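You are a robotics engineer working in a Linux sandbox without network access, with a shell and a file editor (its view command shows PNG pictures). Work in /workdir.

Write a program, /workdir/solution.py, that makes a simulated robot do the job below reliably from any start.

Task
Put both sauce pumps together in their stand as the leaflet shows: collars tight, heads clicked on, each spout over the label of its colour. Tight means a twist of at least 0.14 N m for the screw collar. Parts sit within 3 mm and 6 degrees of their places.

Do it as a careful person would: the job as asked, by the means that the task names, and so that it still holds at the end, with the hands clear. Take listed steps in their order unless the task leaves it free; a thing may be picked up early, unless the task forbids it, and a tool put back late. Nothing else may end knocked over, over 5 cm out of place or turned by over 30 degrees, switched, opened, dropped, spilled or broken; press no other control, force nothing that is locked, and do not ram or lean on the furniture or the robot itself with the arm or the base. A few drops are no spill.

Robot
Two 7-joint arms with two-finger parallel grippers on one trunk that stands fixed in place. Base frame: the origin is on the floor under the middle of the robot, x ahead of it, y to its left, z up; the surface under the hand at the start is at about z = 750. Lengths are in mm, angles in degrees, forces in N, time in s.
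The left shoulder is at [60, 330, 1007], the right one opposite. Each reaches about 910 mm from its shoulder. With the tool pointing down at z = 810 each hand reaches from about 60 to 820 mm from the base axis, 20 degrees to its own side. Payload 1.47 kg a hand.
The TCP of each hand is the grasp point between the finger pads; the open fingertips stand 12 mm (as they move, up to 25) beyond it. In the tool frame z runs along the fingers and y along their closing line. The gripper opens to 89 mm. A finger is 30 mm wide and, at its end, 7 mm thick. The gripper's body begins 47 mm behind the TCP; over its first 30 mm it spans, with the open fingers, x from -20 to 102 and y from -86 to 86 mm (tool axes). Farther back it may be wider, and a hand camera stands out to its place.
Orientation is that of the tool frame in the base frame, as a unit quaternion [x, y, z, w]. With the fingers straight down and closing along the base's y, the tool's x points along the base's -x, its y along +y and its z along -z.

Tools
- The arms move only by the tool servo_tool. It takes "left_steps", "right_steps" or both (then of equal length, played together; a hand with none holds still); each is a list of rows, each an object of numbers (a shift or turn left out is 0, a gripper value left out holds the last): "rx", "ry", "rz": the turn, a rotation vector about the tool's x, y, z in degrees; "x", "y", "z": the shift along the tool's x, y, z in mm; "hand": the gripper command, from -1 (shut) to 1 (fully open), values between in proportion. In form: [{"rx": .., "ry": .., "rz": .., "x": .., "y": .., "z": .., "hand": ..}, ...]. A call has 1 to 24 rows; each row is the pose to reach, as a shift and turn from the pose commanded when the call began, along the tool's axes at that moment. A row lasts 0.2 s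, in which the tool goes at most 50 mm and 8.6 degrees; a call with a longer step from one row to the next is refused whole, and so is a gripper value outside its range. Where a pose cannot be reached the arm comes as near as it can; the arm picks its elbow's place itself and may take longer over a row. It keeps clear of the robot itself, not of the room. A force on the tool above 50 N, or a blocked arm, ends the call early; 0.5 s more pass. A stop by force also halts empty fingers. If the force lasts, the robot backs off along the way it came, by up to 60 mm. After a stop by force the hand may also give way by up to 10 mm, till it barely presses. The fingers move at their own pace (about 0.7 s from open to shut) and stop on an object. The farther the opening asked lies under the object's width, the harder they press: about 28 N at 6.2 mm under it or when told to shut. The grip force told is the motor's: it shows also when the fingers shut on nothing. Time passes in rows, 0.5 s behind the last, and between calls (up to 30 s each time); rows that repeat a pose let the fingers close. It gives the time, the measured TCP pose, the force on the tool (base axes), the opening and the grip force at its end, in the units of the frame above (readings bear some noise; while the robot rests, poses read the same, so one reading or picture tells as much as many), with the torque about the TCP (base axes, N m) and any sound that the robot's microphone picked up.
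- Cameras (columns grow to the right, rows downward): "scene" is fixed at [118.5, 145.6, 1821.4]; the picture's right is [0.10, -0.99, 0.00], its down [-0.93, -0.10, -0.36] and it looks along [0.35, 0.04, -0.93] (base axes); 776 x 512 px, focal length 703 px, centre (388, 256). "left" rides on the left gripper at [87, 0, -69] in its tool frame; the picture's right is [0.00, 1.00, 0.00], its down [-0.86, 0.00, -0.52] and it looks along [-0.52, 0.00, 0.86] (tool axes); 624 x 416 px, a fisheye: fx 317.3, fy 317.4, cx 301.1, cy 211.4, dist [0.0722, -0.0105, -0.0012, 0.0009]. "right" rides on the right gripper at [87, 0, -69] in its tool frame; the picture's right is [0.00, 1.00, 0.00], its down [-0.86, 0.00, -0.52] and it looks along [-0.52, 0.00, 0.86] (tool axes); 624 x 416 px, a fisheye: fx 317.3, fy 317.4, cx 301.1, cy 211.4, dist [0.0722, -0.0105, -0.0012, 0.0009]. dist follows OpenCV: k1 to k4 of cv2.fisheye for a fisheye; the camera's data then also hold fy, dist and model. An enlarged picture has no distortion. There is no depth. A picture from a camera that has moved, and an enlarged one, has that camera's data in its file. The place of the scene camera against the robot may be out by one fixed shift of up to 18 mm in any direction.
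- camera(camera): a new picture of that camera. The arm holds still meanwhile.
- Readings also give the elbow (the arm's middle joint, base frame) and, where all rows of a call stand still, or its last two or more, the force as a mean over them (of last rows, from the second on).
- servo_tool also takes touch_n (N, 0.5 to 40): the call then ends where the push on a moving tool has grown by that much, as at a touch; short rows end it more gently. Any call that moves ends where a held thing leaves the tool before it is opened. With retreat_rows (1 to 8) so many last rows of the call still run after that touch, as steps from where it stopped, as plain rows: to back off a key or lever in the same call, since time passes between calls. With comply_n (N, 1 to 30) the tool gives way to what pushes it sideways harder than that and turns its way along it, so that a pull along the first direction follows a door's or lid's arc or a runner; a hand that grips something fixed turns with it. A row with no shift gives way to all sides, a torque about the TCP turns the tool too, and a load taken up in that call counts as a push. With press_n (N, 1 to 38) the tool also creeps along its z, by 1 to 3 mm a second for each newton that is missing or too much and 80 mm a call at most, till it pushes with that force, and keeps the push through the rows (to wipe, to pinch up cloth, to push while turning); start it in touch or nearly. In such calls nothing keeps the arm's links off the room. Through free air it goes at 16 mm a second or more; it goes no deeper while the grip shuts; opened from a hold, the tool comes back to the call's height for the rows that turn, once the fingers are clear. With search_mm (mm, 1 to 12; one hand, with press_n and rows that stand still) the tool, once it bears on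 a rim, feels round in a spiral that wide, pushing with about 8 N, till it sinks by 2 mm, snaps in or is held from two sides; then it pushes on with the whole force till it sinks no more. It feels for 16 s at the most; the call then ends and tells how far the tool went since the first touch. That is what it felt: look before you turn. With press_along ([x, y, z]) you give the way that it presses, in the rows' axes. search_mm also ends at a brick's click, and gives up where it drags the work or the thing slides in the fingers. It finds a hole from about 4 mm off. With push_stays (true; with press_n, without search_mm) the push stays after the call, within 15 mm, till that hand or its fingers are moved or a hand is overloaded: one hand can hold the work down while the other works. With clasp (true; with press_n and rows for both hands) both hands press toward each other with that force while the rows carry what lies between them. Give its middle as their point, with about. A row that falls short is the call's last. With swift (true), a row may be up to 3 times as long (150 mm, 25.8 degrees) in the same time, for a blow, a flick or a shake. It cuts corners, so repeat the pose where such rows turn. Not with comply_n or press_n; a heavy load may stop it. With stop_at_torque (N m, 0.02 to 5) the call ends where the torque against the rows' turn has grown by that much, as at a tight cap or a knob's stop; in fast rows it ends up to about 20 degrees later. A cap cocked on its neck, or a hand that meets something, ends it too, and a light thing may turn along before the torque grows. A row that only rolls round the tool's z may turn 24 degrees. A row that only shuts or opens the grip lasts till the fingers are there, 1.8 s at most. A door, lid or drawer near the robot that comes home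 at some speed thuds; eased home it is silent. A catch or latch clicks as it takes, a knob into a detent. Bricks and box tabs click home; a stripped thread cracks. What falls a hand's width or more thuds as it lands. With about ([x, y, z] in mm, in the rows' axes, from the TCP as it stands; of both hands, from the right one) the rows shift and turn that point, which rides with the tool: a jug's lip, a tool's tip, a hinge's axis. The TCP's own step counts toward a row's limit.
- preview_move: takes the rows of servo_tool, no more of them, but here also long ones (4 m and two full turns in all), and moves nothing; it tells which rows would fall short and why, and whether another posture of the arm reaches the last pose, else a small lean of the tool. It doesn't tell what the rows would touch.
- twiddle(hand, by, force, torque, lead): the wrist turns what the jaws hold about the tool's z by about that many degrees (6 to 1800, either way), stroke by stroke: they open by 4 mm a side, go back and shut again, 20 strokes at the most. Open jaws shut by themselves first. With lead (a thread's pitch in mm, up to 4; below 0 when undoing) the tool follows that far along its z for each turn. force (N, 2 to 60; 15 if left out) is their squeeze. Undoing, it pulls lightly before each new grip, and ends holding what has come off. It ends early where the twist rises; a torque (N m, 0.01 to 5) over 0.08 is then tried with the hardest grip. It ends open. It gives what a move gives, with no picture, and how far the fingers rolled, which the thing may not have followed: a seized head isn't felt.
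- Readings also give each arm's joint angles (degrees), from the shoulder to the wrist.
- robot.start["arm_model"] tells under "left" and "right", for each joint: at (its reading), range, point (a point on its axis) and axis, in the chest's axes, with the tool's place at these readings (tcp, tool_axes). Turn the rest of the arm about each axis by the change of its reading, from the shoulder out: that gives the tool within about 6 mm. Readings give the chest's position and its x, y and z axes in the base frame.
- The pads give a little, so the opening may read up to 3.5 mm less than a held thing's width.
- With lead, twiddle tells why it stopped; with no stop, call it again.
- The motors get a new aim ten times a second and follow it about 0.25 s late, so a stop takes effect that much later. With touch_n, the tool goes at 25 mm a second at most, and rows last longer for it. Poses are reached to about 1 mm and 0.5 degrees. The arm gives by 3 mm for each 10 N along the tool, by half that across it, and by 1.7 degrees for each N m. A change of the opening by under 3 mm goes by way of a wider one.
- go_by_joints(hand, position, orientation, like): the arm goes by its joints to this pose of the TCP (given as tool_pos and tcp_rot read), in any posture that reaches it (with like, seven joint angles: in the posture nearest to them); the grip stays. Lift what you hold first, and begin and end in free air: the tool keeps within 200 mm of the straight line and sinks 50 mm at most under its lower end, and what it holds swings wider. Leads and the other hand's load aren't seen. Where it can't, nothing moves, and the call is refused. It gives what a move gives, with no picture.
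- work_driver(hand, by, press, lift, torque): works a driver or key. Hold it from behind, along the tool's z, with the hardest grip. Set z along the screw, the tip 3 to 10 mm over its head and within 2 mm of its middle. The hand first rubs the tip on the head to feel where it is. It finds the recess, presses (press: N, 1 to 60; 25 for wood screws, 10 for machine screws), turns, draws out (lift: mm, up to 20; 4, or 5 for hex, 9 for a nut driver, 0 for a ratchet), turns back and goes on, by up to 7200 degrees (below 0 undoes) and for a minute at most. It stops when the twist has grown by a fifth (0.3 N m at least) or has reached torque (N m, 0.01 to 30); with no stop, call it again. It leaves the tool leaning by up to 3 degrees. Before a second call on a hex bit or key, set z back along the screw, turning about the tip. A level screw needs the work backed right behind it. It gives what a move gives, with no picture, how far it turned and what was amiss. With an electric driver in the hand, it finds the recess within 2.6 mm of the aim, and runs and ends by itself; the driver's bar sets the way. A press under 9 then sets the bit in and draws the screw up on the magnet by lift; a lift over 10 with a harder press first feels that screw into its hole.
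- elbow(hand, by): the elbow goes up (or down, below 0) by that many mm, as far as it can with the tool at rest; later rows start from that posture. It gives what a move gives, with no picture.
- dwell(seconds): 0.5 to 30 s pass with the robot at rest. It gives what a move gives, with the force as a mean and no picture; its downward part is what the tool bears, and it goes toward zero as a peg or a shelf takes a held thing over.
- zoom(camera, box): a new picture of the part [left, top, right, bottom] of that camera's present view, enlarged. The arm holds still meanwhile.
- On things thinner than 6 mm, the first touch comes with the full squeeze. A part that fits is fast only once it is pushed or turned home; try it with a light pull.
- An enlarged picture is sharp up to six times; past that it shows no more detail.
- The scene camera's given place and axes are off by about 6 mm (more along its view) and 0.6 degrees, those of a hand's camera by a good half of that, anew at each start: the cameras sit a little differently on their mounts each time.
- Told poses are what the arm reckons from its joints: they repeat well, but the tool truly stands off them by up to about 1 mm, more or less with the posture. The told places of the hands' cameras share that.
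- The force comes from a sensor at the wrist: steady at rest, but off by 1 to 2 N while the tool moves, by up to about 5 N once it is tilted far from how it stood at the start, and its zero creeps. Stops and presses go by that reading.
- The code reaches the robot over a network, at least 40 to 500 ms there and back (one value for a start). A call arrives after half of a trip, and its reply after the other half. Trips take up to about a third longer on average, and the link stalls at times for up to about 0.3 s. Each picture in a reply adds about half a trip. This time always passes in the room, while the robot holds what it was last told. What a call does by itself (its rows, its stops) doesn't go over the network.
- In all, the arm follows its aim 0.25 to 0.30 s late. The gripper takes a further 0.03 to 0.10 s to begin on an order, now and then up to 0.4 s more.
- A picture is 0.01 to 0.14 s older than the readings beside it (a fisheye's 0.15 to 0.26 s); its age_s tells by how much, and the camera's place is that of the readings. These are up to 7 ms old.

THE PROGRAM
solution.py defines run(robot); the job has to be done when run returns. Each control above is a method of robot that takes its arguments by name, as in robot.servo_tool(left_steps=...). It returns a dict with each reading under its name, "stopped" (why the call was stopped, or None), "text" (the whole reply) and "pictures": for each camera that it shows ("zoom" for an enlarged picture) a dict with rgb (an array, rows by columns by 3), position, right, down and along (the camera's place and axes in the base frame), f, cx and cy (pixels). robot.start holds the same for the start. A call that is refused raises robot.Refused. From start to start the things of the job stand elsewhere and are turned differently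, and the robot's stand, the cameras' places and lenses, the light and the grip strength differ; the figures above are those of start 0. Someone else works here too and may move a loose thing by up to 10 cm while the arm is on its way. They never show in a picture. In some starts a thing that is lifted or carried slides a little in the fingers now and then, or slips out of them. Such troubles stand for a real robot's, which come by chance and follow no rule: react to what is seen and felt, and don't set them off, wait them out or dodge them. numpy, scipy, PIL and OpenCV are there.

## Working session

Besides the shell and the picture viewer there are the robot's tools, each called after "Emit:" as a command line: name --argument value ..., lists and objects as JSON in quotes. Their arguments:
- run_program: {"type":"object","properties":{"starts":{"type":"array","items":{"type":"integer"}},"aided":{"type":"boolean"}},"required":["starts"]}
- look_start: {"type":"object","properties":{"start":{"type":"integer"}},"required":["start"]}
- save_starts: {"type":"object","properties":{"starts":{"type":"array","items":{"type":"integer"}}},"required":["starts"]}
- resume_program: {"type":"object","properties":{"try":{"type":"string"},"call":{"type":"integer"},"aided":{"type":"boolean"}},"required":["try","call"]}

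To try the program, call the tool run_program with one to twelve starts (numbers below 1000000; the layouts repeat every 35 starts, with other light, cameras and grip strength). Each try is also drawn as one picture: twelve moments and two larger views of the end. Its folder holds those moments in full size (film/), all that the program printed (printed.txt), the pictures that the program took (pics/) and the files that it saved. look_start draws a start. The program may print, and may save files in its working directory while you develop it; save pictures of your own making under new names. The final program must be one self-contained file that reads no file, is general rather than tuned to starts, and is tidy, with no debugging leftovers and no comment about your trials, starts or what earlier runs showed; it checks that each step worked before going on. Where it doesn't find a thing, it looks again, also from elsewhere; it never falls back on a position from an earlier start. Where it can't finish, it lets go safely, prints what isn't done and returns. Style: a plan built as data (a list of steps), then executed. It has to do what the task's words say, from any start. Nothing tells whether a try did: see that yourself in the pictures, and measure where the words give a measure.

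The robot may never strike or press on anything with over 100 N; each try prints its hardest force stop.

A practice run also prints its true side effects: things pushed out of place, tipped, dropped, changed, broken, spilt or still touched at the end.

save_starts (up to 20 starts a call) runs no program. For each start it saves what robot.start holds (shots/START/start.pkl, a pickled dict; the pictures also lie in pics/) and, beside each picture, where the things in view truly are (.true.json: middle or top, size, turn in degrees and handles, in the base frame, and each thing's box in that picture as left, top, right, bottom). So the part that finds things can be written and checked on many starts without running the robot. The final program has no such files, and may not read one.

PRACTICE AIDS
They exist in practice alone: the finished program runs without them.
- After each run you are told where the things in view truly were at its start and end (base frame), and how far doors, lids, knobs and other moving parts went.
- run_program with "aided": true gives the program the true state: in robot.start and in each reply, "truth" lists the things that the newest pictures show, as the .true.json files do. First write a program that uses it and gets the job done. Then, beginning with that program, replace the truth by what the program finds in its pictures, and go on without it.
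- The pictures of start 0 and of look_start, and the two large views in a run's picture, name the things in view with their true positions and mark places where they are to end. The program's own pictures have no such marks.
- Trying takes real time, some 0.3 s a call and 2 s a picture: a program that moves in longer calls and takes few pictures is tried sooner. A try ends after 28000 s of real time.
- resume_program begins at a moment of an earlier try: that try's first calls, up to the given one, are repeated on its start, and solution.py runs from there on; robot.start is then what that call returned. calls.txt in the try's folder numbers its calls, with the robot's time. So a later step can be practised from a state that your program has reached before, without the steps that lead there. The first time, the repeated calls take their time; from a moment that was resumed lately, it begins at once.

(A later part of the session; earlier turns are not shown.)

```bash
cd /workdir && cp -r src src_v8 && cat build.py && cat exp/devlog.py && cat src/k_skills.py
```

```text
import sys,glob,os
# usage: build.py [letters] [extra files...]  -> solution.py
args=sys.argv[1:]
upto=args[0] if args else 'z'
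txt=''.join(open(f).read() for f in sorted(glob.glob('/workdir/src/*.py')) if os.path.basename(f)[0]<=upto)
for f in args[1:]: txt+='\n\n'+open(f).read()
open('/workdir/solution.py','w').write(txt)
compile(txt,'solution.py','exec'); print(len(txt.splitlines()),'lines')
# ======================= development logging (not part of the final program)
import pickle, time, traceback
np.set_printoptions(precision=1, suppress=True, linewidth=220)
LOG=open('log.txt','w'); REC=dict(views=[],fits=[],scenes=[],states=[],truth=[]); ST=dict(clock=0,calls=0,depth=0,truth=[])
NAMES={'pump stand':'stand','sauce jar':'jar','jar lid':'lid','pump barrel':'barrel','valve ball':'ball','pump spring':'spring','pump plunger':'plunger','screw collar':'collar','red pump head':'red head','green pump head':'green head'}
def log(*a): print(f"{ST['clock']:6.0f} #{ST['calls']:<4d}"+'  '*ST['depth'],*a,file=LOG,flush=True)
class Spy:
    def __init__(s,r): s._r=r; s.start=r.start; s.Refused=r.Refused
    def __getattr__(s,name):
        def call(**k):
            try: rep=getattr(s._r,name)(**k)
            except s.Refused as e:
                ST['calls']+=1; log('REFUSED',name,str(e)[:200]); raise
            ST['calls']+=1; ST['clock']=rep.get('clock',ST['clock'])
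            if rep.get('truth') and name in('zoom','camera'): ST['truth']=rep['truth']
            extra=[l.replace("(left hand)","").replace("(right hand)","").replace("the force on the tool changed by as much as was asked","TOUCH").split("; the commanded pose")[0][:110] for l in rep['text'].split('\n') if l and not l.startswith(('left_','right_','chest','left joints','right joints','clock','pictures','truth'))]
            if name not in('zoom','dwell') and (extra or 'touch_n' in k):
                side=k.get('hand') or ('left' if 'left_steps' in k else 'right')
                log('.',name,np.array(rep[side+'_tool_pos']),'F',np.array(rep[side+'_contact_force']),'gap',rep[side+'_finger_gap'],extra)
            return rep
        return call
def pack(p): return (p.kind.name,p.frame.copy(),p.belief)
def pack_scene(S): return dict(parts=[pack(p) for p in S.parts],stand=S.stand and pack(S.stand),loose=[pack(p) for p in S.loose],pumps={c:{n:pack(p) for n,p in d.items()} for c,d in S.pumps.items()},clutter=S.clutter.astype('f4'),mats=S.mats,area=S.area)
def vs_truth(p):
    c=[t for t in ST['truth'] if NAMES.get(t['name'])==p.kind.name]
    if not c: return ''
    t=min(c,key=lambda t:np.linalg.norm(p.middle-t['centre']))
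    return f"err {p.middle-t['centre']} truetilt {t['tilt']}"
def hook(cls,name,before=None,after=None):
    f=getattr(cls,name)
    def g(*a,**k):
        if before:
            m=before(*a,**k)
            if m is not None: log(name,m)
        ST['depth']+=bool(before)
        try: r=f(*a,**k)
        finally: ST['depth']-=bool(before)
        if after: after(r,*a,**k)
        return r
    setattr(cls,name,g)
def _zoom(v,h,*a):
    v.index=len(REC['views']); REC['views'].append(dict(side=h.side,told=v.told,matrix=v.matrix,tool=v.tool,gap=v.gap,call=ST['calls'],load=h.load and pack(h.load),truth=ST['truth'],wide=a[1]==0.8))
hook(Hand,'zoom',after=_zoom)
def _refit(r,w,part,views,slack,anchor=None,blockers=None):
    d=part.kind.displacement(part.frame,r.frame)
    REC['fits'].append(dict(guess=pack(part),result=pack(r),views=[v.index for v in views],slack=slack,anchor=anchor,held=blockers==(),blockers=[pack(p) for p in (w.scene.others(part) if blockers is None else blockers)],behind=[len(v.own_solids)>11 for v in views]))
    log(f"fit{len(REC['fits'])-1} v{views[-1].index} {'held ' if blockers==() else ''}{part.kind.name} b={r.belief:.2f} d={r.middle-part.middle} r={turn_of(d)} tilt {r.tilt:.1f}",vs_truth(r))
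hook(Worker,'refit',after=_refit)
def _took(r,w,views,*a,**k):
    S=w.scene; REC['scenes'].append(dict(pack_scene(S),views=[v.index for v in views]))
    log(f"scene{len(REC['scenes'])-1} {len(views)} views:",' '.join(f"{p.kind.name[:3] if 'head' not in p.kind.name else p.kind.name[0]+'h'}:{p.belief:.1f}"+(f"(t{p.tilt:.0f})" if p.tilt>3 else '') for p in S.loose),'missing',{k.name:n for k,n in S.missing().items()})
hook(Worker,'take_in',after=_took)
_scrutinise=scrutinise
def scrutinise(part,views,blockers):
    r=_scrutinise(part,views,blockers)
    if views:
        REC['fits'].append(dict(guess=pack(part),result=pack(r),views=[v.index for v in views],slack=None,anchor=None,held=False,blockers=[pack(p) for p in blockers],behind=[False]*len(views)))
        log(f"fit{len(REC['fits'])-1} v{views[-1].index} closer {r.kind.name} b={part.belief:.2f}>{r.belief:.2f} at {r.middle} tilt {r.tilt:.0f}",vs_truth(r))
    return r
hook(Worker,'look_round',before=lambda w,p:p)
hook(Fitter,'pick',before=lambda w,m:f"{m.part.kind.name} {m.part.middle} t{m.part.tilt:.0f} cost {m.cost:.1f} {m.hand.side} tilt {angle(m.tool[:3,2],-Z):.0f} yaw {yaw_of(m.tool):.0f} tip {carry(inverse(squared(m.part))@m.tool,[0,0,finger_tip(m.width)])} w{m.width}",after=lambda r,w,m:log('  gap',m.hand.gap,'sq',m.hand.squeeze))
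hook(Fitter,'pinch',after=lambda r,w,h,p,width:ST.update(weigh=True))
def _glided(r,h,*a,**k):
    if ST.pop('weigh',None): log('weigh',h.force-h.tare,f'{np.linalg.norm(h.force-h.tare):.1f}','gap',h.gap)
hook(Hand,'glide',after=_glided)
hook(Fitter,'insert',before=lambda w,h,n,c,t:f"{n} {c} {t[:3,3]}")
hook(Fitter,'set_down',before=lambda w,h,f,**k:f"{f[:3,3]} tilt {angle(f[:3,2],Z):.0f}")
hook(Fitter,'let_go',before=lambda w,h,*a:f"foot {h.held[:3,3]}")
hook(Fitter,'bore_is_blue',before=lambda w,c:c,after=lambda r,w,c:log('blue',r))
hook(Scene,'install',before=lambda S,p,n,c:f"{n} {c} misfit {S.misfit(p,n,c)}")
hook(Fitter,'aim_spout',after=lambda r,w,c:log('spout',c,w.scene.misfit(w.scene.pumps[c]['head'],'head',c),'collar',w.scene.misfit(w.scene.pumps[c]['collar'],'collar',c)))
_carry_out=carry_out
def carry_out(f,step):
    REC['offsets']={h.side:h.lens.offset for h in f.hands}; REC['gains']={h.side:h.lens.gains for h in f.hands}
    REC['states'].append(dict(call=ST['calls'],step=step.words,scene=pack_scene(f.scene),parked=[h.parked for h in f.hands]))
    log('==',step.words); return _carry_out(f,step)
_print=print
def print(*a,**k):
    if 'file' not in k: log('!!',*a)
    _print(*a,**k)
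_run=run
def run(robot):
    t0=time.time()
    try: _run(Spy(robot))
    except BaseException: log(traceback.format_exc()); raise
    finally:
        REC['lens']=RES['lens'] if 'RES' in globals() else {s:{k:v for k,v in robot.start['pictures'][s].items()} for s in('left','right')}
        pickle.dump(REC,open('rec.pkl','wb')); _print('sim',ST['clock'],'real',round(time.time()-t0),'cpu',round(time.process_time()),'calls',ST['calls'],'views',len(REC['views']))


# ---------------------------------------------------------------- moving about and looking

WAYS = ("likely", "unlikely", "tumbled")  # the ways of resting, in the order of the search


def anywhere(places):
    return np.ones(places.shape[:-1], bool)


class Worker:
    """The robot with what it knows of the scene."""

    def __init__(self, robot):
        self.robot, self.scene = robot, Scene()
        self.hands = [Hand(robot, "left"), Hand(robot, "right")]
        self.chance = np.random.default_rng(1)

    def travel(self, hand, target):
        """Bring the tool to a pose over the top of everything, with the other arm out of the way."""
        for other in self.hands:
            if other is not hand and not other.parked:
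                self.park(other)
        self.cross(hand, target)

    def cross(self, hand, target):
        hand.parked = False
        joints = hand.chain.solve(target)[0][0]
        if not (hand.load and self.carry_low(hand, joints)):
            floor = self.scene.skyline(hand.arc(joints, 30)[:, :3, 3], 130) + (25 if hand.load else 60)
            start, end = hand.above(hand.pose, floor), hand.above(target, floor)
            if hand.miss(start) > 3:
                hand.glide(start)
            joints = hand.chain.solve(end, joints)[0][0]
            if hand.load or not hand.jump(end, joints):
                hand.follow([hand.above(tool, floor) for tool in hand.arc(joints, 30)])
        if hand.miss(target) > 3:
            hand.glide(target)
        if hand.miss(target) > 15:
            raise Trouble(f"the {hand.side} arm fell short of its aim")

    def low_way(self, hand, joints):
        """The poses on the way to a posture that keep the load no higher than what lies under it demands."""
        way = np.array([hand.pose, *hand.arc(joints, 30)])
        wrist = np.vstack([radius * circle(16) for radius in (85, 125)]) - WRIST * Z
        bulk = carry_each(way, np.vstack([gripper_shape(round(hand.gap)).skin, wrist, hand.load.skin]))
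        heights = way[:, 2, 3] + (self.scene.relief(bulk) + 25 - bulk[..., 2]).max(axis=1)
        heights = ndimage.grey_dilation(heights, structure=np.minimum(0, 50.0 - 50 * np.abs(np.arange(-5, 6))), mode="nearest")
        return [hand.above(moved(tool, (height - tool[2, 3]) * Z), TABLE) for tool, height in zip(way, heights)]

    def carry_low(self, hand, joints):
        """Carry the load where it cannot fall far, if the arm can go that way; tells whether it got there."""
        way = self.low_way(hand, joints)
        if not hand.chain.solve(np.array(way))[1].all():
            return False
        hand.glide(way[0])
        hand.follow(way[1:])
        return hand.miss(way[-1]) <= 4

    def park(self, hand):
        side = 55 * hand.outward
        self.cross(hand, tool_pose(hand.chain.shoulder + 330 * heading(side) + 110 * Z, side - 90 * hand.outward))
        hand.parked = True

    def take_post(self, hand, tools):
        """Go to the first of some poses that the arm reaches well, to look from there; tells whether there is one."""
        reached = hand.chain.solve(np.array(tools))[1]
        reached &= [hand.bearing(carry(tool, -330 * Z))[1] > 230 for tool in tools]
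        if reached.any():
            tool = tools[reached.argmax()]
            self.travel(hand, hand.above(tool, self.scene.skyline(tool[None, :3, 3], 130) + 30))
            if hand.gap > 5:
                hand.grip(0)
        return reached.any()

    @property
    def sighted(self):
        """The hands whose cameras' true places are known."""
        return [hand for hand in self.hands if hand.lens.known] or self.hands

    def hands_for(self, place):
        """The hands, the handier one for a place first."""
        return sorted(self.sighted, key=lambda hand: max(520, hand.bearing(place)[1]) + 100 * hand.parked)

    def view_from(self, eyes):
        """Wide pictures downward from near these places."""
        hands = self.hands if self.scene.area is None else self.sighted
        views, nearest = [], [min(hands, key=lambda hand: hand.bearing(eye)[1]) for eye in eyes]
        for hand in sorted(hands, key=lambda hand: hand.parked):
            waiting = [eye for eye, other in zip(eyes, nearest) if other is hand]
            while waiting:
                eye = waiting.pop(np.linalg.norm(np.array(waiting) - hand.pose[:3, 3], axis=1).argmin())
                side, way = 1 if len(views) // 2 % 2 else -1, hand.bearing(eye)[0]
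                tools = [camera_pose(eye - back * heading(way), way + side * turn, pitch) for back in (0, 50, 100)
                         for turn, pitch in ((60, 25), (90, 20), (120, 15), (40, 25), (20, 30), (0, 40))]
                if self.take_post(hand, tools):
                    views.append(hand.zoom((0, -0.2), 0.8))
        return views

    def close_ups(self, points):
        """Enlarged pictures of some points, from either side."""
        views, centre = [], points.mean(axis=0)
        hand = self.hands_for(centre)[0]
        for side in (-1, 1):
            tools = [tool_pose((0, 0, 0), hand.bearing(centre)[0] + side * turn, pitch)
                     for turn, pitch in ((70, 0), (110, 0), (140, -10), (40, 15), (150, -20), (15, 35))]
            if self.take_post(hand, [moved(tool, centre - carry(tool @ MOUNT, (0, -30, 290))) for tool in tools]):
                views.append(hand.look_at(points, 30))
        return views

    def survey(self):
        """Look over the whole table: first near the robot, then round the parts found, then beyond them."""
        grid = np.array([(320 + 165 * i, 190 * (j + i % 2 / 2), 0) for i in range(-2, 5) for j in range(-5, 7)])
        grid += self.chance.uniform(-22, 22, grid.shape) * (1, 1, 0)
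        distance = np.min([np.linalg.norm((grid - hand.chain.shoulder)[:, :2], axis=1) for hand in self.hands], axis=0)
        scene, views, unseen = self.scene, [], (distance > 240) & (distance < 900)
        area = scene.area
        for margin, height in ((0, 1130), (100, 1130), (230, 1190))[area is not None:]:
            if area is None:
                wanted = (grid[:, 0] > 250) & (distance < 470 + margin) & (np.abs(grid[:, 1] - 50) < 600)
            else:
                wanted = inside(area, grid) > -margin
            views += self.view_from(grid[wanted & unseen] + height * Z)
            unseen &= ~wanted
            if scene.area is None and margin <= 100:
                calibrate(views)
                balance_colours(views)
                scene.stand, scene.loose = None, []
            self.take_in(views, rough=margin == 0)
            if scene.area is None and len(scene.parts) > 2:
                area = np.vstack([part.corners[:, :2] for part in scene.parts])
            if margin and not scene.missing():
                break
        if not scene.stand:
            raise Trouble("the stand was not found")
        if scene.area is None:
            scene.area, scene.mats, scene.first_clutter = area, find_mats(views, area), scene.clutter

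    def look_round(self, place):
        """Look again at all that lies near a place."""
        first = self.chance.uniform(0, 72)
        views = self.view_from([place * (1, 1, 0) + 115 * heading(first + 72 * k) + 1090 * Z for k in range(5)])
        if len(views) > 2:
            self.take_in(views, lambda places: np.linalg.norm(places[..., :2] - place[:2], axis=-1) < 190)

    def take_in(self, views, concerned=anywhere, rough=False):
        """Bring the scene up to date from wide pictures, and look closer at what they leave in doubt."""
        scene, volume = self.scene, Volume(views)
        scene.renew_clutter(volume.cloud, concerned)
        self.find_stand(volume, views, concerned)
        hints = []
        for part in [part for part in scene.loose if concerned(part.middle) and len(views_of(part.middle, views)) > 2]:
            scene.loose.remove(part)
            seen = identify(part.kind, part.frame, views_of(part.middle, views), scene.parts)
            unmoved = seen.belief > 0.8 and np.linalg.norm(seen.middle - part.middle) < 4 and abs(seen.tilt - part.tilt) < 15
            (scene.loose if unmoved else hints).append(seen)
< truncated lines 254-376 >
...r):
    """The robot's skills with the pumps' parts."""

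    def __init__(self, robot):
        super().__init__(robot)
        self.failed = []  # grasps that did not work

    def close_in(self, hand, part, tool, width, track):
        """Come in round a part with open fingers, looking on the way; gives the tool's pose round it."""
        views = []
        self.travel(hand, hand.above(tool @ shift(z=-HOVER), TABLE + 125))
        hand.grip(width + OPENING + 8)
        for back in (HOVER, 40):
            if views and hand.glide(hand.above(tool @ shift(z=-back), TABLE), 10, touch_n=TOUCH)["stopped"]:
                raise Trouble(f"something is in the way of the {part.kind.name}", part.middle)
            views.append(hand.look_at(part.corners, 12))
            tool = track(part, views) @ tool
        soles = carry(tool, fingertips([width])[0])
        tool = moved(tool, np.clip(1.2 - (soles[:, 2] - self.scene.ground(soles)).min(), 0, 2) * Z)
        hand.grip(width + OPENING)
        stops = self.snug_way(hand, part, tool) if width + 4 > OPEN_GAP else [tool @ shift(z=-30), tool]
        hand.follow([step for a, b in zip([hand.pose] + stops, stops) for step in straight(a, b, 4, 2)], touch_n=TOUCH)
        if hand.miss(stops[-1]) > 4:
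            raise Trouble(f"the fingers did not get round the {part.kind.name}", part.middle)
        return tool

    def snug_way(self, hand, part, tool):
        """The way round a part that all but fills the opening: one finger nudges it along, then the other comes down."""
        side = min((1, -1), key=lambda side: hand.stretch(tool @ spin(X, 8 * side)) + self.chance.uniform(0, 60))
        tip = shift(0, side * OPEN_GAP / 2, finger_tip(OPEN_GAP))
        slant, level = tip @ spin(X, 8 * side) @ inverse(tip), np.eye(4)
        edge = (part.corners[:, 2].max() - 4.5 - lowest_tip(tool, OPEN_GAP)) / tool[2, 2]
        steps = (3.5, edge - 15, slant), (3.5, edge, slant), *[(-2.5, edge, slant)] * 2, *[(-2.5, edge, level)] * 2, (-2.5, 0, level)
        return [tool @ shift(0, side * y, z) @ turn for y, z, turn in steps]

    def pinch(self, hand, part, width):
        hand.grip(0)
        if not least_gap(width) < hand.gap < width + 3.5:
            raise Trouble(f"the fingers did not close well on the {part.kind.name}", part.middle)

    def draw_back(self, hand, width):
        """Open the fingers and take them away."""
        hand.grip(width + OPENING)
        hand.glide(hand.above(hand.pose @ shift(z=-70), TABLE), 15)

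    def pick(self, move):
        hand, part = move.hand, move.part
        grasp = inverse(squared(part)) @ move.tool
        tool = self.close_in(hand, part, move.tool, move.width, self.track)
        self.pinch(hand, part, move.width)
        gripped = hand.pose
        hand.glide(moved(gripped, 6 * Z), 3)
        if np.linalg.norm(hand.force - hand.tare) > part.kind.weight + 1.7:
            hand.glide(gripped, 3)
            raise Trouble(f"something else comes along with the {part.kind.name}", part.middle)
        self.scene.loose.remove(part)
        centred = shift(y=-(inverse(gripped) @ tool)[1, 3]) @ inverse(gripped) @ part.frame
        hand.load = Load(part.kind, centred, grasp=grasp, width=move.width, origin=squared(part))
        hand.glide(moved(hand.pose, 20 * Z), 8)

    def let_go(self, hand):
        """Give up the load; gives the part, where it was let go."""
        part, width, hand.load = Part(hand.load.kind, hand.held), hand.load.width, None
        self.scene.loose.append(part)
        self.draw_back(hand, width)
        return part

    def set_down(self, hand, frame):
        """Set the load down on the table; one that has swung far in the fingers goes down as it hangs."""
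        def tool_at(height):
            tool, planned = tool_for(hand, frame), frame @ hand.load.grasp
            if angle(tool[:3, 2], planned[:3, 2]) > 30 or hand.stretch(tool) > REACH + 3:
                tool = hand.above(planned, Part(hand.load.kind, frame).corners[:, 2].min())
            return moved(tool, height * Z)

        self.travel(hand, tool_at(25))
        view = hand.look_at(carry(hand.held, hand.load.shape.corners), 10)
        with contextlib.suppress(Trouble):
            self.track_load(hand, view)
        hand.glide(tool_at(8), 5, touch_n=TOUCH)
        hand.glide(tool_at(-6), 1.5, touch_n=3)
        return self.let_go(hand)

    def line_up(self, hand, name, colour, tool_at):
        """Bring the load over its seat and see how both truly stand: first from beside it, then from just above it."""
        scene, views, guides, entry = self.scene, [], self.scene.guides(name, colour), -SEATS[name].stem
        floor = scene.skyline(guides[0].middle[None], 170) + 20
        over = tool_at(entry - 45)
        self.travel(hand, hand.above(moved(over, -55 * unit(over[:3, 0] * (1, 1, 0))), floor))
        for near in (False, True):
            if near:
                hand.glide(hand.above(tool_at(entry - 45), floor))
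                if hand.glide(tool_at(entry - 9), 10, touch_n=TOUCH)["stopped"]:
                    raise Trouble(f"something is in the way of the {name}", scene.stand.middle)
            rim = carry(scene.mouth(name, colour), hand.load.shape.corners * (1, 1, 0))
            view = hand.look_at(np.vstack([carry(hand.held, hand.load.shape.corners), rim]), 14)
            views.append(view.behind(hand.load))
            self.track_load(hand, view)
            found = [self.track_guide(guide, views) for guide in guides]
        if not any(found):
            raise Trouble(f"the {guides[0].kind.name} is not where it was thought to be", scene.stand.middle)

    def track_guide(self, part, views):
        """As `track_fitted`, but only tells whether the part was seen."""
        try:
            self.track_fitted(part, views)
        except Trouble:
            return False
        return True

    def insert(self, hand, name, colour, target):
        """Take the load to its seat and let it go there."""
        scene, seat = self.scene, SEATS[name]
        variant = inverse(scene.seat(name, colour)) @ target
        entry = -seat.stem

        def tool_at(depth, trial=(0, 0, 0)):
            mouth = scene.mouth(name, colour)
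            aside = trial[0] * np.cross(hand.pose[:3, 1], -Z) + trial[1] * hand.pose[:3, 1]
            if seat.stem:
                aside += (scene.mouth("head", colour) - mouth)[:3, 3] * np.clip((-depth - 4) / 10, 0, 1)
            return tool_for(hand, moved(mouth @ shift(z=-depth) @ spin(Z, trial[2]) @ variant, aside * (1, 1, 0)))

        def depth_now():
            return -(inverse(scene.mouth(name, colour)) @ hand.held @ inverse(variant))[2, 3]

        for _ in range(2):
            self.line_up(hand, name, colour, tool_at)
            room = lowest_tip(tool_at(0), hand.load.width) - scene.mouth(name, colour)[2, 3] - seat.tips
            if room < seat.depth - seat.drop - 5:
                raise Trouble(f"the {name} sits too deep in the fingers")
            last = room if seat.drop and room < seat.depth + 3 else seat.depth + 3
            enough, start = min(last, seat.depth) - 3, min(entry, last) - 4
            for trial in FEELING:
                hand.glide(tool_at(start, trial), 5)
                depths = [start]
                while depths[-1] < last:
                    slow = depths[-1] < entry + 8 or depths[-1] > last - 12 or seat.stem
                    depths.append(min(last, depths[-1] + (2 if slow else 5)))
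                hand.follow([tool_at(depth, trial) for depth in depths], touch_n=TOUCH)
                if (name == "head" and depth_now() > 2.5 and self.click(hand)) or depth_now() >= enough:
                    return self.let_go(hand)
                start = max(depth_now() - 3, entry - 4) if name != "head" else -4
            if depth_now() >= 20:
                return self.let_go(hand)
        raise Trouble(f"the {name} did not go in")

    def click(self, hand):
        """Press the head in the fingers down on its stem; tells whether it was heard to click."""
        down = -self.scene.stand.frame[:3, 2]
        for force in (14, 22, 30):
            text = hand.glide(moved(hand.pose, 34 * down), 1.5, touch_n=force)["text"]
            if "snap" in text or "click" in text:
                return True
        return False

    def bore_is_blue(self, colour):
        """Look straight down a barrel: its wall mirrors the ball, unless the spring is in between."""
        scene = self.scene
        eye = carry(scene.mouth("ball", colour), 165 * Z)
        for hand in self.hands_for(eye):
            ways = (60, 20), (-60, 20), (100, 15), (-100, 15), (30, 25), (0, 25), (0, 35)
            if self.take_post(hand, [camera_pose(eye, hand.bearing(eye)[0] + turn, pitch) for turn, pitch in ways]):
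                view = hand.look_at(carry(scene.mouth("ball", colour), 20 * circle(8)))
                self.track_fitted(scene.pumps[colour]["barrel"], [view])
                rings = carry(scene.mouth("ball", colour), np.array([7.8 * circle(48), 12.3 * circle(48)]))
                wall, rim = np.log(np.median(view.colours(rings), axis=1) + 5)
                return (wall - rim) @ (-1, 0, 1) > 0.45
        raise Trouble("the barrel cannot be looked into")

    def is_seated(self, name, colour):
        """Whether a part is in this seat; one that is not accounted for may have gone down the barrel."""
        scene, kind = self.scene, kind_for(name, colour)
        if name in scene.pumps[colour]:
            return True
        if name in SUNK and kind in scene.missing() and self.bore_is_blue(colour) == (name == "ball"):
            scene.loose.append(Part(kind, scene.seat(name, colour)))
        for part in (part for part in scene.loose if part.kind is kind):
            if (np.abs(scene.misfit(part, name, colour)) <= SEATS[name].tolerance).all():
                scene.install(part, name, colour)
                return True
        return False

    def fit_part(self, name, colour):
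        """Find a part and put it in its seat, taking it anew on the way where that is needed."""
        scene, kind = self.scene, kind_for(name, colour)
        for _ in range(MOST_GRASPS):
            if self.is_seated(name, colour):
                return
            options = [next_move(scene, self.sighted, part, name, colour, self.failed)
                       for part in scene.loose if part.kind is kind]
            options = [option for option in options if option[0]]
            if not options:
                scene.loose = [part for part in scene.loose if part.kind is not kind]
                raise Lost(f"no {kind.name} is in sight that can be taken")
            move, final = min(options, key=lambda option: option[0].cost)
            self.failed.append(move.tool)
            self.pick(move)
            part = self.insert(move.hand, name, colour, move.target) if final else self.set_down(move.hand, move.target)
            self.failed.pop()
            if final and name in SUNK:
                scene.loose.remove(part)
            elif final and name == "head":
                scene.install(part, name, colour)
            else:
                if final and name == "plunger":
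                    part.frame = scene.seat(name, colour)
                elif not final:
                    part.frame = kind.settled(part.frame)
                self.track(part, [move.hand.look_at(part.corners, 12)])
        raise Trouble(f"the {name} would not stay in its seat")

    def reach_round(self, part, height, width, yaws):
        """Put the fingers of the handier hand round a fitted part, as straight from above as it reaches; gives that hand."""
        centre = aligned(part.frame, self.scene.stand.frame[:3, 2]) @ shift(z=height + 6)
        options = []
        for hand, lean in itertools.product(self.sighted, range(5)):
            tip = pose(None, centre[:3, 3])
            tilted = tip @ spin(heading(hand.bearing(centre[:3, 3])[0] - 90), lean) @ inverse(tip) @ centre
            tools = np.array([tilted @ tool_pose((0, 0, finger_tip(width) - 6), yaw) for yaw in yaws])
            joints, reached = hand.chain.solve(tools @ shift(z=-10))
            options += [(100 * lean + hand.stretch(tool) / 10 + abs(q[6]) / 2, hand, tool)
                        for q, tool in zip(joints[reached], tools[reached])]
        if not options:
            raise Trouble(f"the {part.kind.name} is out of reach")
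        _, hand, tool = min(options, key=lambda option: option[0])
        hand.glide(aligned(self.close_in(hand, part, tool, width, self.track_fitted), tool[:3, 2]))
        return hand

    def tighten(self, colour):
        """Screw a collar down till it is tight; one that binds on the way is undone, to be put on anew."""
        self.fit_part("collar", colour)
        scene, collar = self.scene, self.scene.pumps[colour]["collar"]
        hand, rolled = self.reach_round(collar, 4, 37.2, ALL_ROUND), 0.0
        for _ in range(3):
            reply = hand.checked(self.robot.twiddle(hand=hand.side, by=720, force=20, torque=TWIST, lead=2), True)
            rolled += reply["fingers rolled"]
            if reply["stopped"]:
                break
        sunk = min(rolled / 180, THREAD + scene.misfit(collar, "collar", colour)[2])
        collar.frame = collar.frame @ shift(z=-sunk)
        self.draw_back(hand, 37.2)
        views = [hand.look_at(collar.corners, 16)]
        for part in (scene.pumps[colour]["barrel"], collar):
            self.track_guide(part, views)
        low = scene.misfit(collar, "collar", colour)[2] < 2 - THREAD
        if low and "torque" in (reply["stopped"] or ""):
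            return
        if not low:
            hand = self.reach_round(collar, 4, 37.2, ALL_ROUND)
            hand.checked(self.robot.twiddle(hand=hand.side, by=-min(rolled + 180, 1260), force=40, lead=-2), True)
            self.draw_back(hand, 37.2)
            collar.frame = scene.seat("collar", colour)
        raise Trouble("the collar did not go down tight")

    def aim_spout(self, colour):
        """See how a head sits, and turn it till it is level with its spout over the label."""
        scene, head = self.scene, self.scene.pumps[colour]["head"]
        for allowed in (2.5, 3.5, 4.5, 5.5):
            views = self.close_ups(np.vstack([scene.stand.corners, head.corners]))
            for part in (scene.stand, head):
                self.track_fitted(part, views)
            error = scene.misfit(head, "head", colour)[3:]
            if np.linalg.norm(error * (0.7, 0.7, 1)) < allowed:
                return
            hand = self.reach_round(head, 11, 32.9, (0, 180))
            self.pinch(hand, head, 32.9)
            cap = head.frame @ shift(z=21)
            move = pose(scene.seat("head", colour)[:3, :3], cap[:3, 3]) @ inverse(cap)
            hand.glide(move @ hand.pose, touch_n=10)
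            head.frame = move @ head.frame
            self.draw_back(hand, 32.9)
        raise Trouble("the spout would not stay over its label")
```

```bash
cd /workdir && cat src/l_main.py src/i_scene.py
```

```text
# ---------------------------------------------------------------- the plan

@dataclass(frozen=True)
class Step:
    words: str
    skill: object
    arguments: tuple = ()


def make_plan():
    """The leaflet's steps in their order, each done for both pumps."""
    plan = [Step("find the stand and the parts", Fitter.survey)]
    for name, colour in itertools.product(SEATS, POCKETS):
        plan.append(Step(f"fit the {name} of the {colour} pump", Fitter.fit_part, (name, colour)))
        if name == "collar":
            plan.append(Step(f"tighten the collar of the {colour} pump", Fitter.tighten, (colour,)))
    return plan + [Step(f"see that the {colour} spout is over its label", Fitter.aim_spout, (colour,)) for colour in POCKETS]


ATTEMPTS, SEARCHES = 12, 3


def free_hands(fitter):
    """Put back what is held, and draw the open fingers away."""
    for hand in (hand for hand in fitter.hands if not hand.parked):
        if hand.load:
            fitter.set_down(hand, hand.load.origin)
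        elif hand.pose[2, 3] < TABLE + 230:
            fitter.draw_back(hand, hand.gap)


def carry_out(fitter, step):
    """Do a step, looking again after each trouble; tells whether it is done."""
    troubles, places = [], []
    while len(troubles) < ATTEMPTS and sum(isinstance(trouble, Lost) for trouble in troubles) <= SEARCHES:
        try:
            if troubles:
                free_hands(fitter)
            while places:
                fitter.look_round(places.pop())
            if troubles and isinstance(troubles[-1], Lost):
                fitter.survey()
            step.skill(fitter, *step.arguments)
            return True
        except (Trouble, fitter.robot.Refused) as trouble:
            print(f"While trying to {step.words}: {trouble}.")
            troubles.append(trouble)
            if getattr(trouble, "place", None) is not None:
                places.append(trouble.place)
    return False


def run(robot):
    fitter, plan = Fitter(robot), make_plan()
    while plan and carry_out(fitter, plan[0]):
        plan.pop(0)
    with contextlib.suppress(Trouble, robot.Refused):
        free_hands(fitter)
        for hand in sorted(fitter.hands, key=lambda hand: hand.parked):
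            fitter.park(hand)
    print("Not done: " + "; ".join(step.words for step in plan) if plan else "Both pumps are put together.")


# ---------------------------------------------------------------- the parts' places in a pump

@dataclass(frozen=True)
class Seat:
    """Where a part goes: into or onto its guide.  Heights count from the guide's rim."""

    guide: str
    rim: float  # in the guide's frame
    depth: float  # how far the part's foot goes below the rim
    tips: float  # how low the fingertips may go
    tolerance: tuple = (3, 3, 2.5, 3, 3, 4)  # of the seated part's place and turn
    drop: float = 0.0  # how far above its place the part may be let go
    lean: float = 32.0  # how far the tool may lean
    lever: float = 60.0  # how far from the part's axis the fingers may be
    sight: float = 0.0  # how far off that axis the camera has to be to see the part's foot
    stem: float = 0.0  # the height of a stem that the part has to pass over first


SEATS = {
    "jar": Seat("stand", 48, 40, 2, lever=20, sight=24),
    "lid": Seat("jar", 88, 6, -2),
    "barrel": Seat("lid", 14, 88, 6, sight=20),
    "ball": Seat("barrel", 106, 104, 2.5, drop=110, lean=47),
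    "spring": Seat("barrel", 106, 97, 2.5, drop=76, lean=47),
    "plunger": Seat("barrel", 106, 35, 2.5, (5, 5, 4, 9, 9, 90), drop=6, lean=47),
    "collar": Seat("barrel", 106, 4.5, -10, (2, 2, 3, 5, 5, 90), stem=33),
    "head": Seat("plunger", 68, 11.5, -24, (3, 3, 3, 5, 5, 180), lean=9, lever=20),
}
POCKETS = {"red": -46, "green": 46}
SUNK = ("ball", "spring")  # the parts that end out of sight in the barrel


def kind_for(name, colour):
    return KINDS.get(name) or KINDS[f"{colour} {name}"]


# ---------------------------------------------------------------- what is on the table

def inside(outline, places):
    """How far places lie inside the convex hull of some points (below 0: outside)."""
    sides = spatial.ConvexHull(outline[:, :2]).equations
    return -(places[..., :2] @ sides[:, :2].T + sides[:, 2]).max(axis=-1)


def find_mats(views, area):
    """The corners of the pale blue mats in and round an area of the table."""
    corner, size = area.min(axis=0) - 280, tuple(int(v) + 560 for v in np.ptp(area, axis=0))
    table = cv2.fillConvexPoly(np.zeros(size[::-1], np.uint8), cv2.convexHull(np.int32(area - corner)), 1) > 0
    votes, voters = np.zeros((2, *size[::-1]), np.uint8)
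    for lens in {view.lens for view in views}:
        own = [view for view in views if view.lens is lens]
        samples = np.vstack([view.flatten(view.shade, corner, size)[table & (view.flatten(view.clear, corner, size) > 0)][::9]
                             for view in own])
        if len(samples) < 100:
            continue
        marble = np.median(samples[samples[:, 1] <= np.percentile(samples[:, 1], 40)], axis=0)
        for view in own:
            r, g, b = np.moveaxis(SHADE * (cv2.blur(view.shade, (3, 3)) - np.float32(marble)), 2, 0)
            pale = (g > 0.35) & (np.abs(g - r - 0.075) < 0.055) & (np.abs(b - r - 0.14) < 0.11)
            votes += view.flatten(pale * view.clear, corner, size, MAT)
            voters += view.flatten(view.clear, corner, size, MAT)
    mask = cv2.morphologyEx(np.uint8(votes > 0.45 * voters), cv2.MORPH_OPEN, np.ones((15, 15)))
    patches = cv2.findContours(mask, cv2.RETR_EXTERNAL, cv2.CHAIN_APPROX_SIMPLE)[0]
    boxes = [cv2.minAreaRect(patch) for patch in patches if cv2.contourArea(patch) > 15000]
    return [corner + cv2.boxPoints(box) for box in boxes if 160 < min(box[1]) and max(box[1]) < 330]


def pillars(points):
    """The points, and the space under them down to the mats."""
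    drops = points[:, None] - 12.0 * np.arange(20)[:, None] * Z
    return np.unique(np.rint(drops[drops[..., 2] > MAT + 4] / 4), axis=0) * 4


CHEST = lattice(np.arange(60, 161, 20), np.arange(-460, 461, 20), np.arange(810, 1011, 40))


class Scene:
    """The stand with what is fitted in it, the loose parts, the mats and all other things."""

    def __init__(self):
        self.stand, self.pumps, self.loose = None, {"red": {}, "green": {}}, []
        self.clutter, self.first_clutter, self.mats, self.area = np.zeros((0, 3)), None, [], None

    @property
    def fitted(self):
        return [part for pump in self.pumps.values() for part in pump.values()]

    @property
    def assembly(self):
        return [self.stand] + self.fitted if self.stand else []

    @property
    def parts(self):
        return self.assembly + self.loose

    def others(self, part):
        return [other for other in self.parts if other is not part]

    def missing(self):
        present = [part.kind for part in self.fitted + self.loose + [self.stand] if part]
        return {kind: kind.count - present.count(kind) for kind in KINDS.values() if kind.count > present.count(kind)}

    def obstacles(self, parts):
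        return np.vstack([self.clutter, CHEST, *(part.skin for part in parts)])

    def decks(self):
        """The level tops of the stand and of the jars or lids in it, each as its corners and height."""
        tops = [self.stand] + [pump.get("lid") or pump.get("jar") for pump in self.pumps.values()]
        rims = {seat.guide: seat.rim for seat in SEATS.values()}
        return [(part.corners, part.frame[2, 3] + rims[part.kind.name]) for part in tops if part]

    def ground(self, places, margin=2.0):
        heights = np.full(places.shape[:-1], TABLE)
        for outline, height in [(mat, MAT) for mat in self.mats] + self.decks():
            heights[inside(outline, places) > -margin] = height
        return heights

    def grounded(self, part):
        """The part's pose; pictures hardly tell how far a spring is screwed along its coils, but it stands on the ground."""
        rise = self.ground(part.middle) - part.corners[:, 2].min()
        if part.kind.name != "spring" or part.tilt > 8 or abs(rise) > 10:
            return part.frame
        along = rise * np.sign(part.frame[2, 2])
        return part.frame @ spin(Z, 360 * along / 7.3) @ shift(z=along)

    def skyline(self, places, reach):
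        """The height of the tallest thing within reach of some places."""
        points = np.vstack([self.clutter, *(part.corners for part in self.parts)])
        return points[spatial.KDTree(places[:, :2]).query(points[:, :2])[0] < reach, 2].max(initial=MAT)

    def relief(self, places):
        """The height to keep above at each of some places.

        Loose parts may have been moved, and tall things may reach higher than they were seen to.
        """
        low = places.reshape(-1, 3).min(axis=0)[:2] - 80
        size = ((places.reshape(-1, 3).max(axis=0)[:2] + 80 - low) // 5).astype(int)
        clutter = self.clutter + 70 * (self.clutter[:, 2:] > MAT + 52) * Z
        heights = np.full(size, MAT + 10)
        for points, berth in [(clutter, 6)] + [(part.skin, 14 if part in self.loose else 6) for part in self.parts]:
            tops = np.zeros(size)
            cells = ((points[:, :2] - low) // 5).astype(int)
            within = ((cells >= 0) & (cells < size)).all(axis=1)
            np.maximum.at(tops, tuple(cells[within].T), points[within, 2])
            heights = np.maximum(heights, cv2.dilate(tops, cv2.getStructuringElement(cv2.MORPH_ELLIPSE, (2 * berth + 1,) * 2)))
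        return heights[tuple(np.moveaxis((places[..., :2] - low) // 5, -1, 0).astype(int))]

    def place_stand(self, frame):
        """Put the stand there, with all that is in it."""
        if angle(frame[:3, 2], Z) < 1.5:
            frame = upright(*frame[:2, 3], TABLE if frame[2, 3] < GROUND else MAT, yaw_of(frame))
        self.stand = self.stand or Part(KINDS["stand"], frame)
        move = frame @ inverse(self.stand.frame)
        for part in self.assembly:
            part.frame = move @ part.frame

    def guides(self, name, colour):
        """The parts that show where a part has to go."""
        names = {"collar": ("barrel", "plunger"), "head": ("collar", "plunger")}.get(name, [SEATS[name].guide])
        return [self.pumps[colour].get(guide, self.stand) for guide in names]

    def mouth(self, name, colour):
        """The frame on the rim that a part goes into, turned as the part is to be."""
        guide = self.pumps[colour].get(SEATS[name].guide, self.stand)
        mouth = guide.frame @ shift(POCKETS[colour] if guide is self.stand else 0, 0, SEATS[name].rim)
        if name == "head":
            return pose((self.stand.frame @ spin(Z, -90))[:3, :3], mouth[:3, 3])
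        return aligned(mouth, self.stand.frame[:3, 2])

    def seat(self, name, colour):
        return self.mouth(name, colour) @ shift(z=-SEATS[name].depth)

    def open_seats(self):
        """A part in the first empty seat of each pump."""
        names = {colour: [name for name in SEATS if name not in pump] for colour, pump in self.pumps.items()}
        return [Part(kind_for(left[0], colour), self.seat(left[0], colour))
                for colour, left in names.items() if left and self.stand]

    def admits(self, part):
        """Whether a part can be where it seems to be: in free room, or in an empty seat."""
        if any(seat.kind is part.kind and seat.overlaps(part) for seat in self.open_seats()):
            return part.possible and not any(map(part.overlaps, self.loose))
        return part.possible and not part.clashes(self.parts)

    def misfit(self, part, name, colour):
        """How far a part is shifted and turned from a seat."""
        offset = min(inverse(self.seat(name, colour)) @ part.frame @ part.kind.symmetries,
                     key=lambda offset: np.linalg.norm(turn_of(offset)))
        return np.array([*(carry(offset, part.shape.middle[2] * Z) - part.shape.middle[2] * Z), *turn_of(offset)])

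    def install(self, part, name, colour):
        """Take a loose part as fitted, at its seat's height."""
        part.frame = moved(part.frame, -self.misfit(part, name, colour)[2] * self.stand.frame[:3, 2])
        self.loose.remove(part)
        self.pumps[colour][name] = part

    def renew_clutter(self, cloud, concerned):
        """Take the points that belong to no part as the other things, in the area concerned."""
        for part in self.parts:
            cloud = cloud[~part.accounts_for(cloud)]
        cloud = without_specks(cloud)
        self.clutter = np.vstack([self.clutter[~concerned(self.clutter)], pillars(cloud[concerned(cloud)])])

    def new_heaps(self, concerned):
        """The room round the largest of the other things that were not there at first."""
        points = self.clutter[concerned(self.clutter) & (inside(self.area, self.clutter) > -120)]
        points = points[spatial.KDTree(self.first_clutter).query(points)[0] > 14]
        if not len(points):
            return []
        clusters = cluster(points, 14)
        heaps = [points[clusters == k] for k in np.argsort(-np.bincount(clusters))[:3]]
        return [np.vstack([heap - 22, heap + 22]) for heap in heaps if len(heap) > 12]

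    def free_spots(self, part):
        """Level places to set a part down, each with the room round it."""
        low, high = self.area.min(axis=0), self.area.max(axis=0)
        spots = lattice(np.arange(low[0], high[0], 15), np.arange(low[1], high[1], 15), [0])
        size = np.linalg.norm(part.shape.corners[:, :2], axis=1).max()
        room = spatial.KDTree(self.obstacles(self.others(part))[:, :2]).query(spots[:, :2])[0] - size
        spots[:, 2] = self.ground(spots, size + 12)
        usable = (inside(self.area, spots) > 0) & (spots[:, 2] == self.ground(spots, -size - 6)) & (room > 10)
        return spots[usable], room[usable]
```

```bash
cd /workdir && sed -n 148,278p src/k_skills.py
```

```text
        """Bring the scene up to date from wide pictures, and look closer at what they leave in doubt."""
        scene, volume = self.scene, Volume(views)
        scene.renew_clutter(volume.cloud, concerned)
        self.find_stand(volume, views, concerned)
        hints = []
        for part in [part for part in scene.loose if concerned(part.middle) and len(views_of(part.middle, views)) > 2]:
            scene.loose.remove(part)
            seen = identify(part.kind, part.frame, views_of(part.middle, views), scene.parts)
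            unmoved = seen.belief > 0.8 and np.linalg.norm(seen.middle - part.middle) < 4 and abs(seen.tilt - part.tilt) < 15
            (scene.loose if unmoved else hints).append(seen)
        hints += [examine(part.kind, part.frame, views_of(part.middle, views), (2, 2, 3, 2, 2, 3), scene.parts)
                  for part in scene.open_seats() if part.kind in scene.missing() and part.kind.name not in SUNK]
        settled = scene.area is not None
        searches = [(WAYS[:1], ()), (WAYS[1:2], ())][:2 - rough]
        if settled:
            searches += [(WAYS, (GROUND, heap)) for heap in scene.new_heaps(concerned)]
            searches += [(WAYS[:2], (level, outline)) for outline, level in scene.decks()] + [(WAYS[2:], ())]
        for number, (ways, where) in enumerate(searches, 1):
            for kind, count in scene.missing().items():
                groups = [rests for way in ways for rests in getattr(kind, way) if kind is not KINDS["stand"]]
                hints += candidates(volume, views, kind, groups, count, scene.parts, *where)
            urgent = PROMISING if settled and number < len(searches) else 0
            self.accept([part for part in hints if part.belief >= urgent], views,
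                        SEEN if rough else np.inf if settled or number > 1 else PLAIN)
            hints = [part for part in hints if part.belief < urgent]
        scene.renew_clutter(volume.cloud, concerned)

    def find_stand(self, volume, views, concerned):
        scene, kind, seen = self.scene, KINDS["stand"], []
        if scene.stand:
            near = views_of(scene.stand.middle, views)
            if len(near) < 3 or not concerned(scene.stand.middle):
                return
            seen = [identify(kind, scene.stand.frame, near, scene.fitted)]
        if not seen or seen[0].belief < SEEN:
            seen += candidates(volume, views, kind, kind.likely, 1, [])
        best = max(seen, key=by_merit, default=None)
        if best and best.belief >= SEEN:
            scene.place_stand(best.frame)

    def accept(self, hints, views, plain):
        """Take the best of some possible parts into the scene, as far as their kinds are missing."""
        scene, refuted = self.scene, []
        for part in sorted(hints, key=by_merit, reverse=True):
            alike = [other for other in refuted if other.kind is part.kind]
            if part.kind not in scene.missing() or not scene.admits(part) or any(map(part.overlaps, alike)):
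                continue
            upset = plain > SEEN and part.kind.waist and part.tilt > 60
            if part.belief >= plain and not upset:
                scene.loose.append(part)
            elif plain > SEEN and len(alike) < 2 + (scene.area is not None):
                seen = scrutinise(part, self.close_ups(part.corners), scene.parts)
                afar = examine(part.kind, seen.frame, views_of(seen.middle, views), (1, 1, 1.5, 1, 1, 1), scene.parts, 4)
                real = scene.admits(seen) and seen.belief >= NEAR and afar.belief >= 0.9 * min(1, part.belief)
                scene.loose.append(seen) if real else refuted.append(part)

    def refit(self, part, views, slack, anchor=None, blockers=None):
        """The part as the views show it: near where it is thought to be, or else farther off."""
        blockers = self.scene.others(part) if blockers is None else blockers
        near = examine(part.kind, part.frame, views, slack, blockers, 4, anchor)
        rivals = [examine(part.kind, part.frame, views, 2.5 * np.array(slack), blockers, 10, anchor)]
        rivals += [examine(part.kind, near.frame @ twin, views, slack, blockers, 4, anchor) for twin in part.kind.twins[:2]]
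        return max([near] + rivals, key=lambda seen: seen.belief * (1.1 if seen is near else 1))

    def track(self, part, views):
        """Correct a loose part's pose; gives the move by which it was out."""
        seen = self.refit(part, views, (1.5, 1.5, 1.5, 2, 2, 2))
        if seen.belief < NEAR or belief_in(seen.kind, seen.frame, views[-1:], self.scene.others(part)) < SEEN:
            self.scene.loose.remove(part)
            raise Trouble(f"the {part.kind.name} is not where it was thought to be", part.middle)
        seen.frame = self.scene.grounded(seen)
        double = right_way_up(seen, views, self.scene.others(part))
        move, part.frame = part.kind.displacement(part.frame, seen.frame), double.frame
        if double is not seen:
            raise Trouble(f"the {part.kind.name} lies the other way up")
        return move

    def track_load(self, hand, view):
        """Correct the load's pose in the fingers, where it may have slid or swung."""
        kind, closing, slack = hand.load.kind, hand.pose[:3, 1], (1.5, 0.4, 1.2, 1, 3, 2)
        anchor = hand.pose @ shift(z=finger_tip(hand.gap) - 6)
        seen = self.refit(Part(kind, hand.held), [view], slack, anchor, ())
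        slides = [moved(anchor @ spin(Y, swing) @ inverse(anchor) @ hand.held, -drop * unit(Z - closing[2] * closing))
                  for drop in (0, 6, 12, 18, 24) for swing in ((0,) if kind.name == "ball" else (-30, -15, 0, 15, 30))]
        slid = max((examine(kind, frame, [view], (2.5, 0.4, 2.5, 1, 6, 2), (), 8, anchor) for frame in slides),
                   key=lambda part: part.belief)
        if slid.belief > 1.2 * seen.belief:
            seen = self.refit(slid, [view], slack, anchor, ())
        if seen.belief < SEEN:
            raise Trouble(f"the {kind.name} does not lie in the fingers as it should")
        hand.load.frame = inverse(hand.pose) @ seen.frame

    def track_fitted(self, part, views):
        """Correct the pose of the stand or of a part in it, and take the rest along; gives the part's move."""
        scene, top = self.scene, part.shape.corners[:, 2].max()
        if part.kind.name == "plunger":
            part.frame = next(scene.seat("plunger", colour) for colour, pump in scene.pumps.items() if part in pump.values())
            seen = self.refit(part, views, (0.4, 0.4, 0.6, 1.5, 1.5, 1), aligned(part.frame) @ shift(z=6))
        else:
            sway = 2 if "head" in part.kind.name else 0.3
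            seen = self.refit(part, views, (1.5, 1.5, 0.6, sway, sway, 1), aligned(part.frame) @ shift(z=top))
        if seen.belief < SEEN:
            raise Trouble(f"the {part.kind.name} is not where it was thought to be", scene.stand.middle)
        move = part.kind.displacement(part.frame, seen.frame)
        if part is scene.stand:
            scene.place_stand(seen.frame)
            return move
        if part.kind.name != "plunger":
            scene.place_stand(moved(scene.stand.frame, (seen.frame - part.frame)[:3, 3] * (1, 1, 0)))
        part.frame = seen.frame
        return move


# ---------------------------------------------------------------- handling the parts

TOUCH = 4.0
FEELING = [(0, 0, 0), (1.2, 0, 0), (-1.2, 0, 0), (0, 1.1, 2), (0, -1.1, -2), (2.4, 0, -3), (-2.4, 0, 3)]
MOST_GRASPS = 6
TWIST = 0.25  # N m
THREAD = 7.0  # how far a collar sinks till it is tight


def tool_for(hand, frame):
    """The tool's pose that brings the load to a pose."""
    nominal = frame @ hand.load.grasp
    return hand.load.kind.displacement(nominal @ hand.load.frame, frame) @ nominal


def lowest_tip(tool, width):
    return carry(tool, fingertips([width])[0])[:, 2].min()
```

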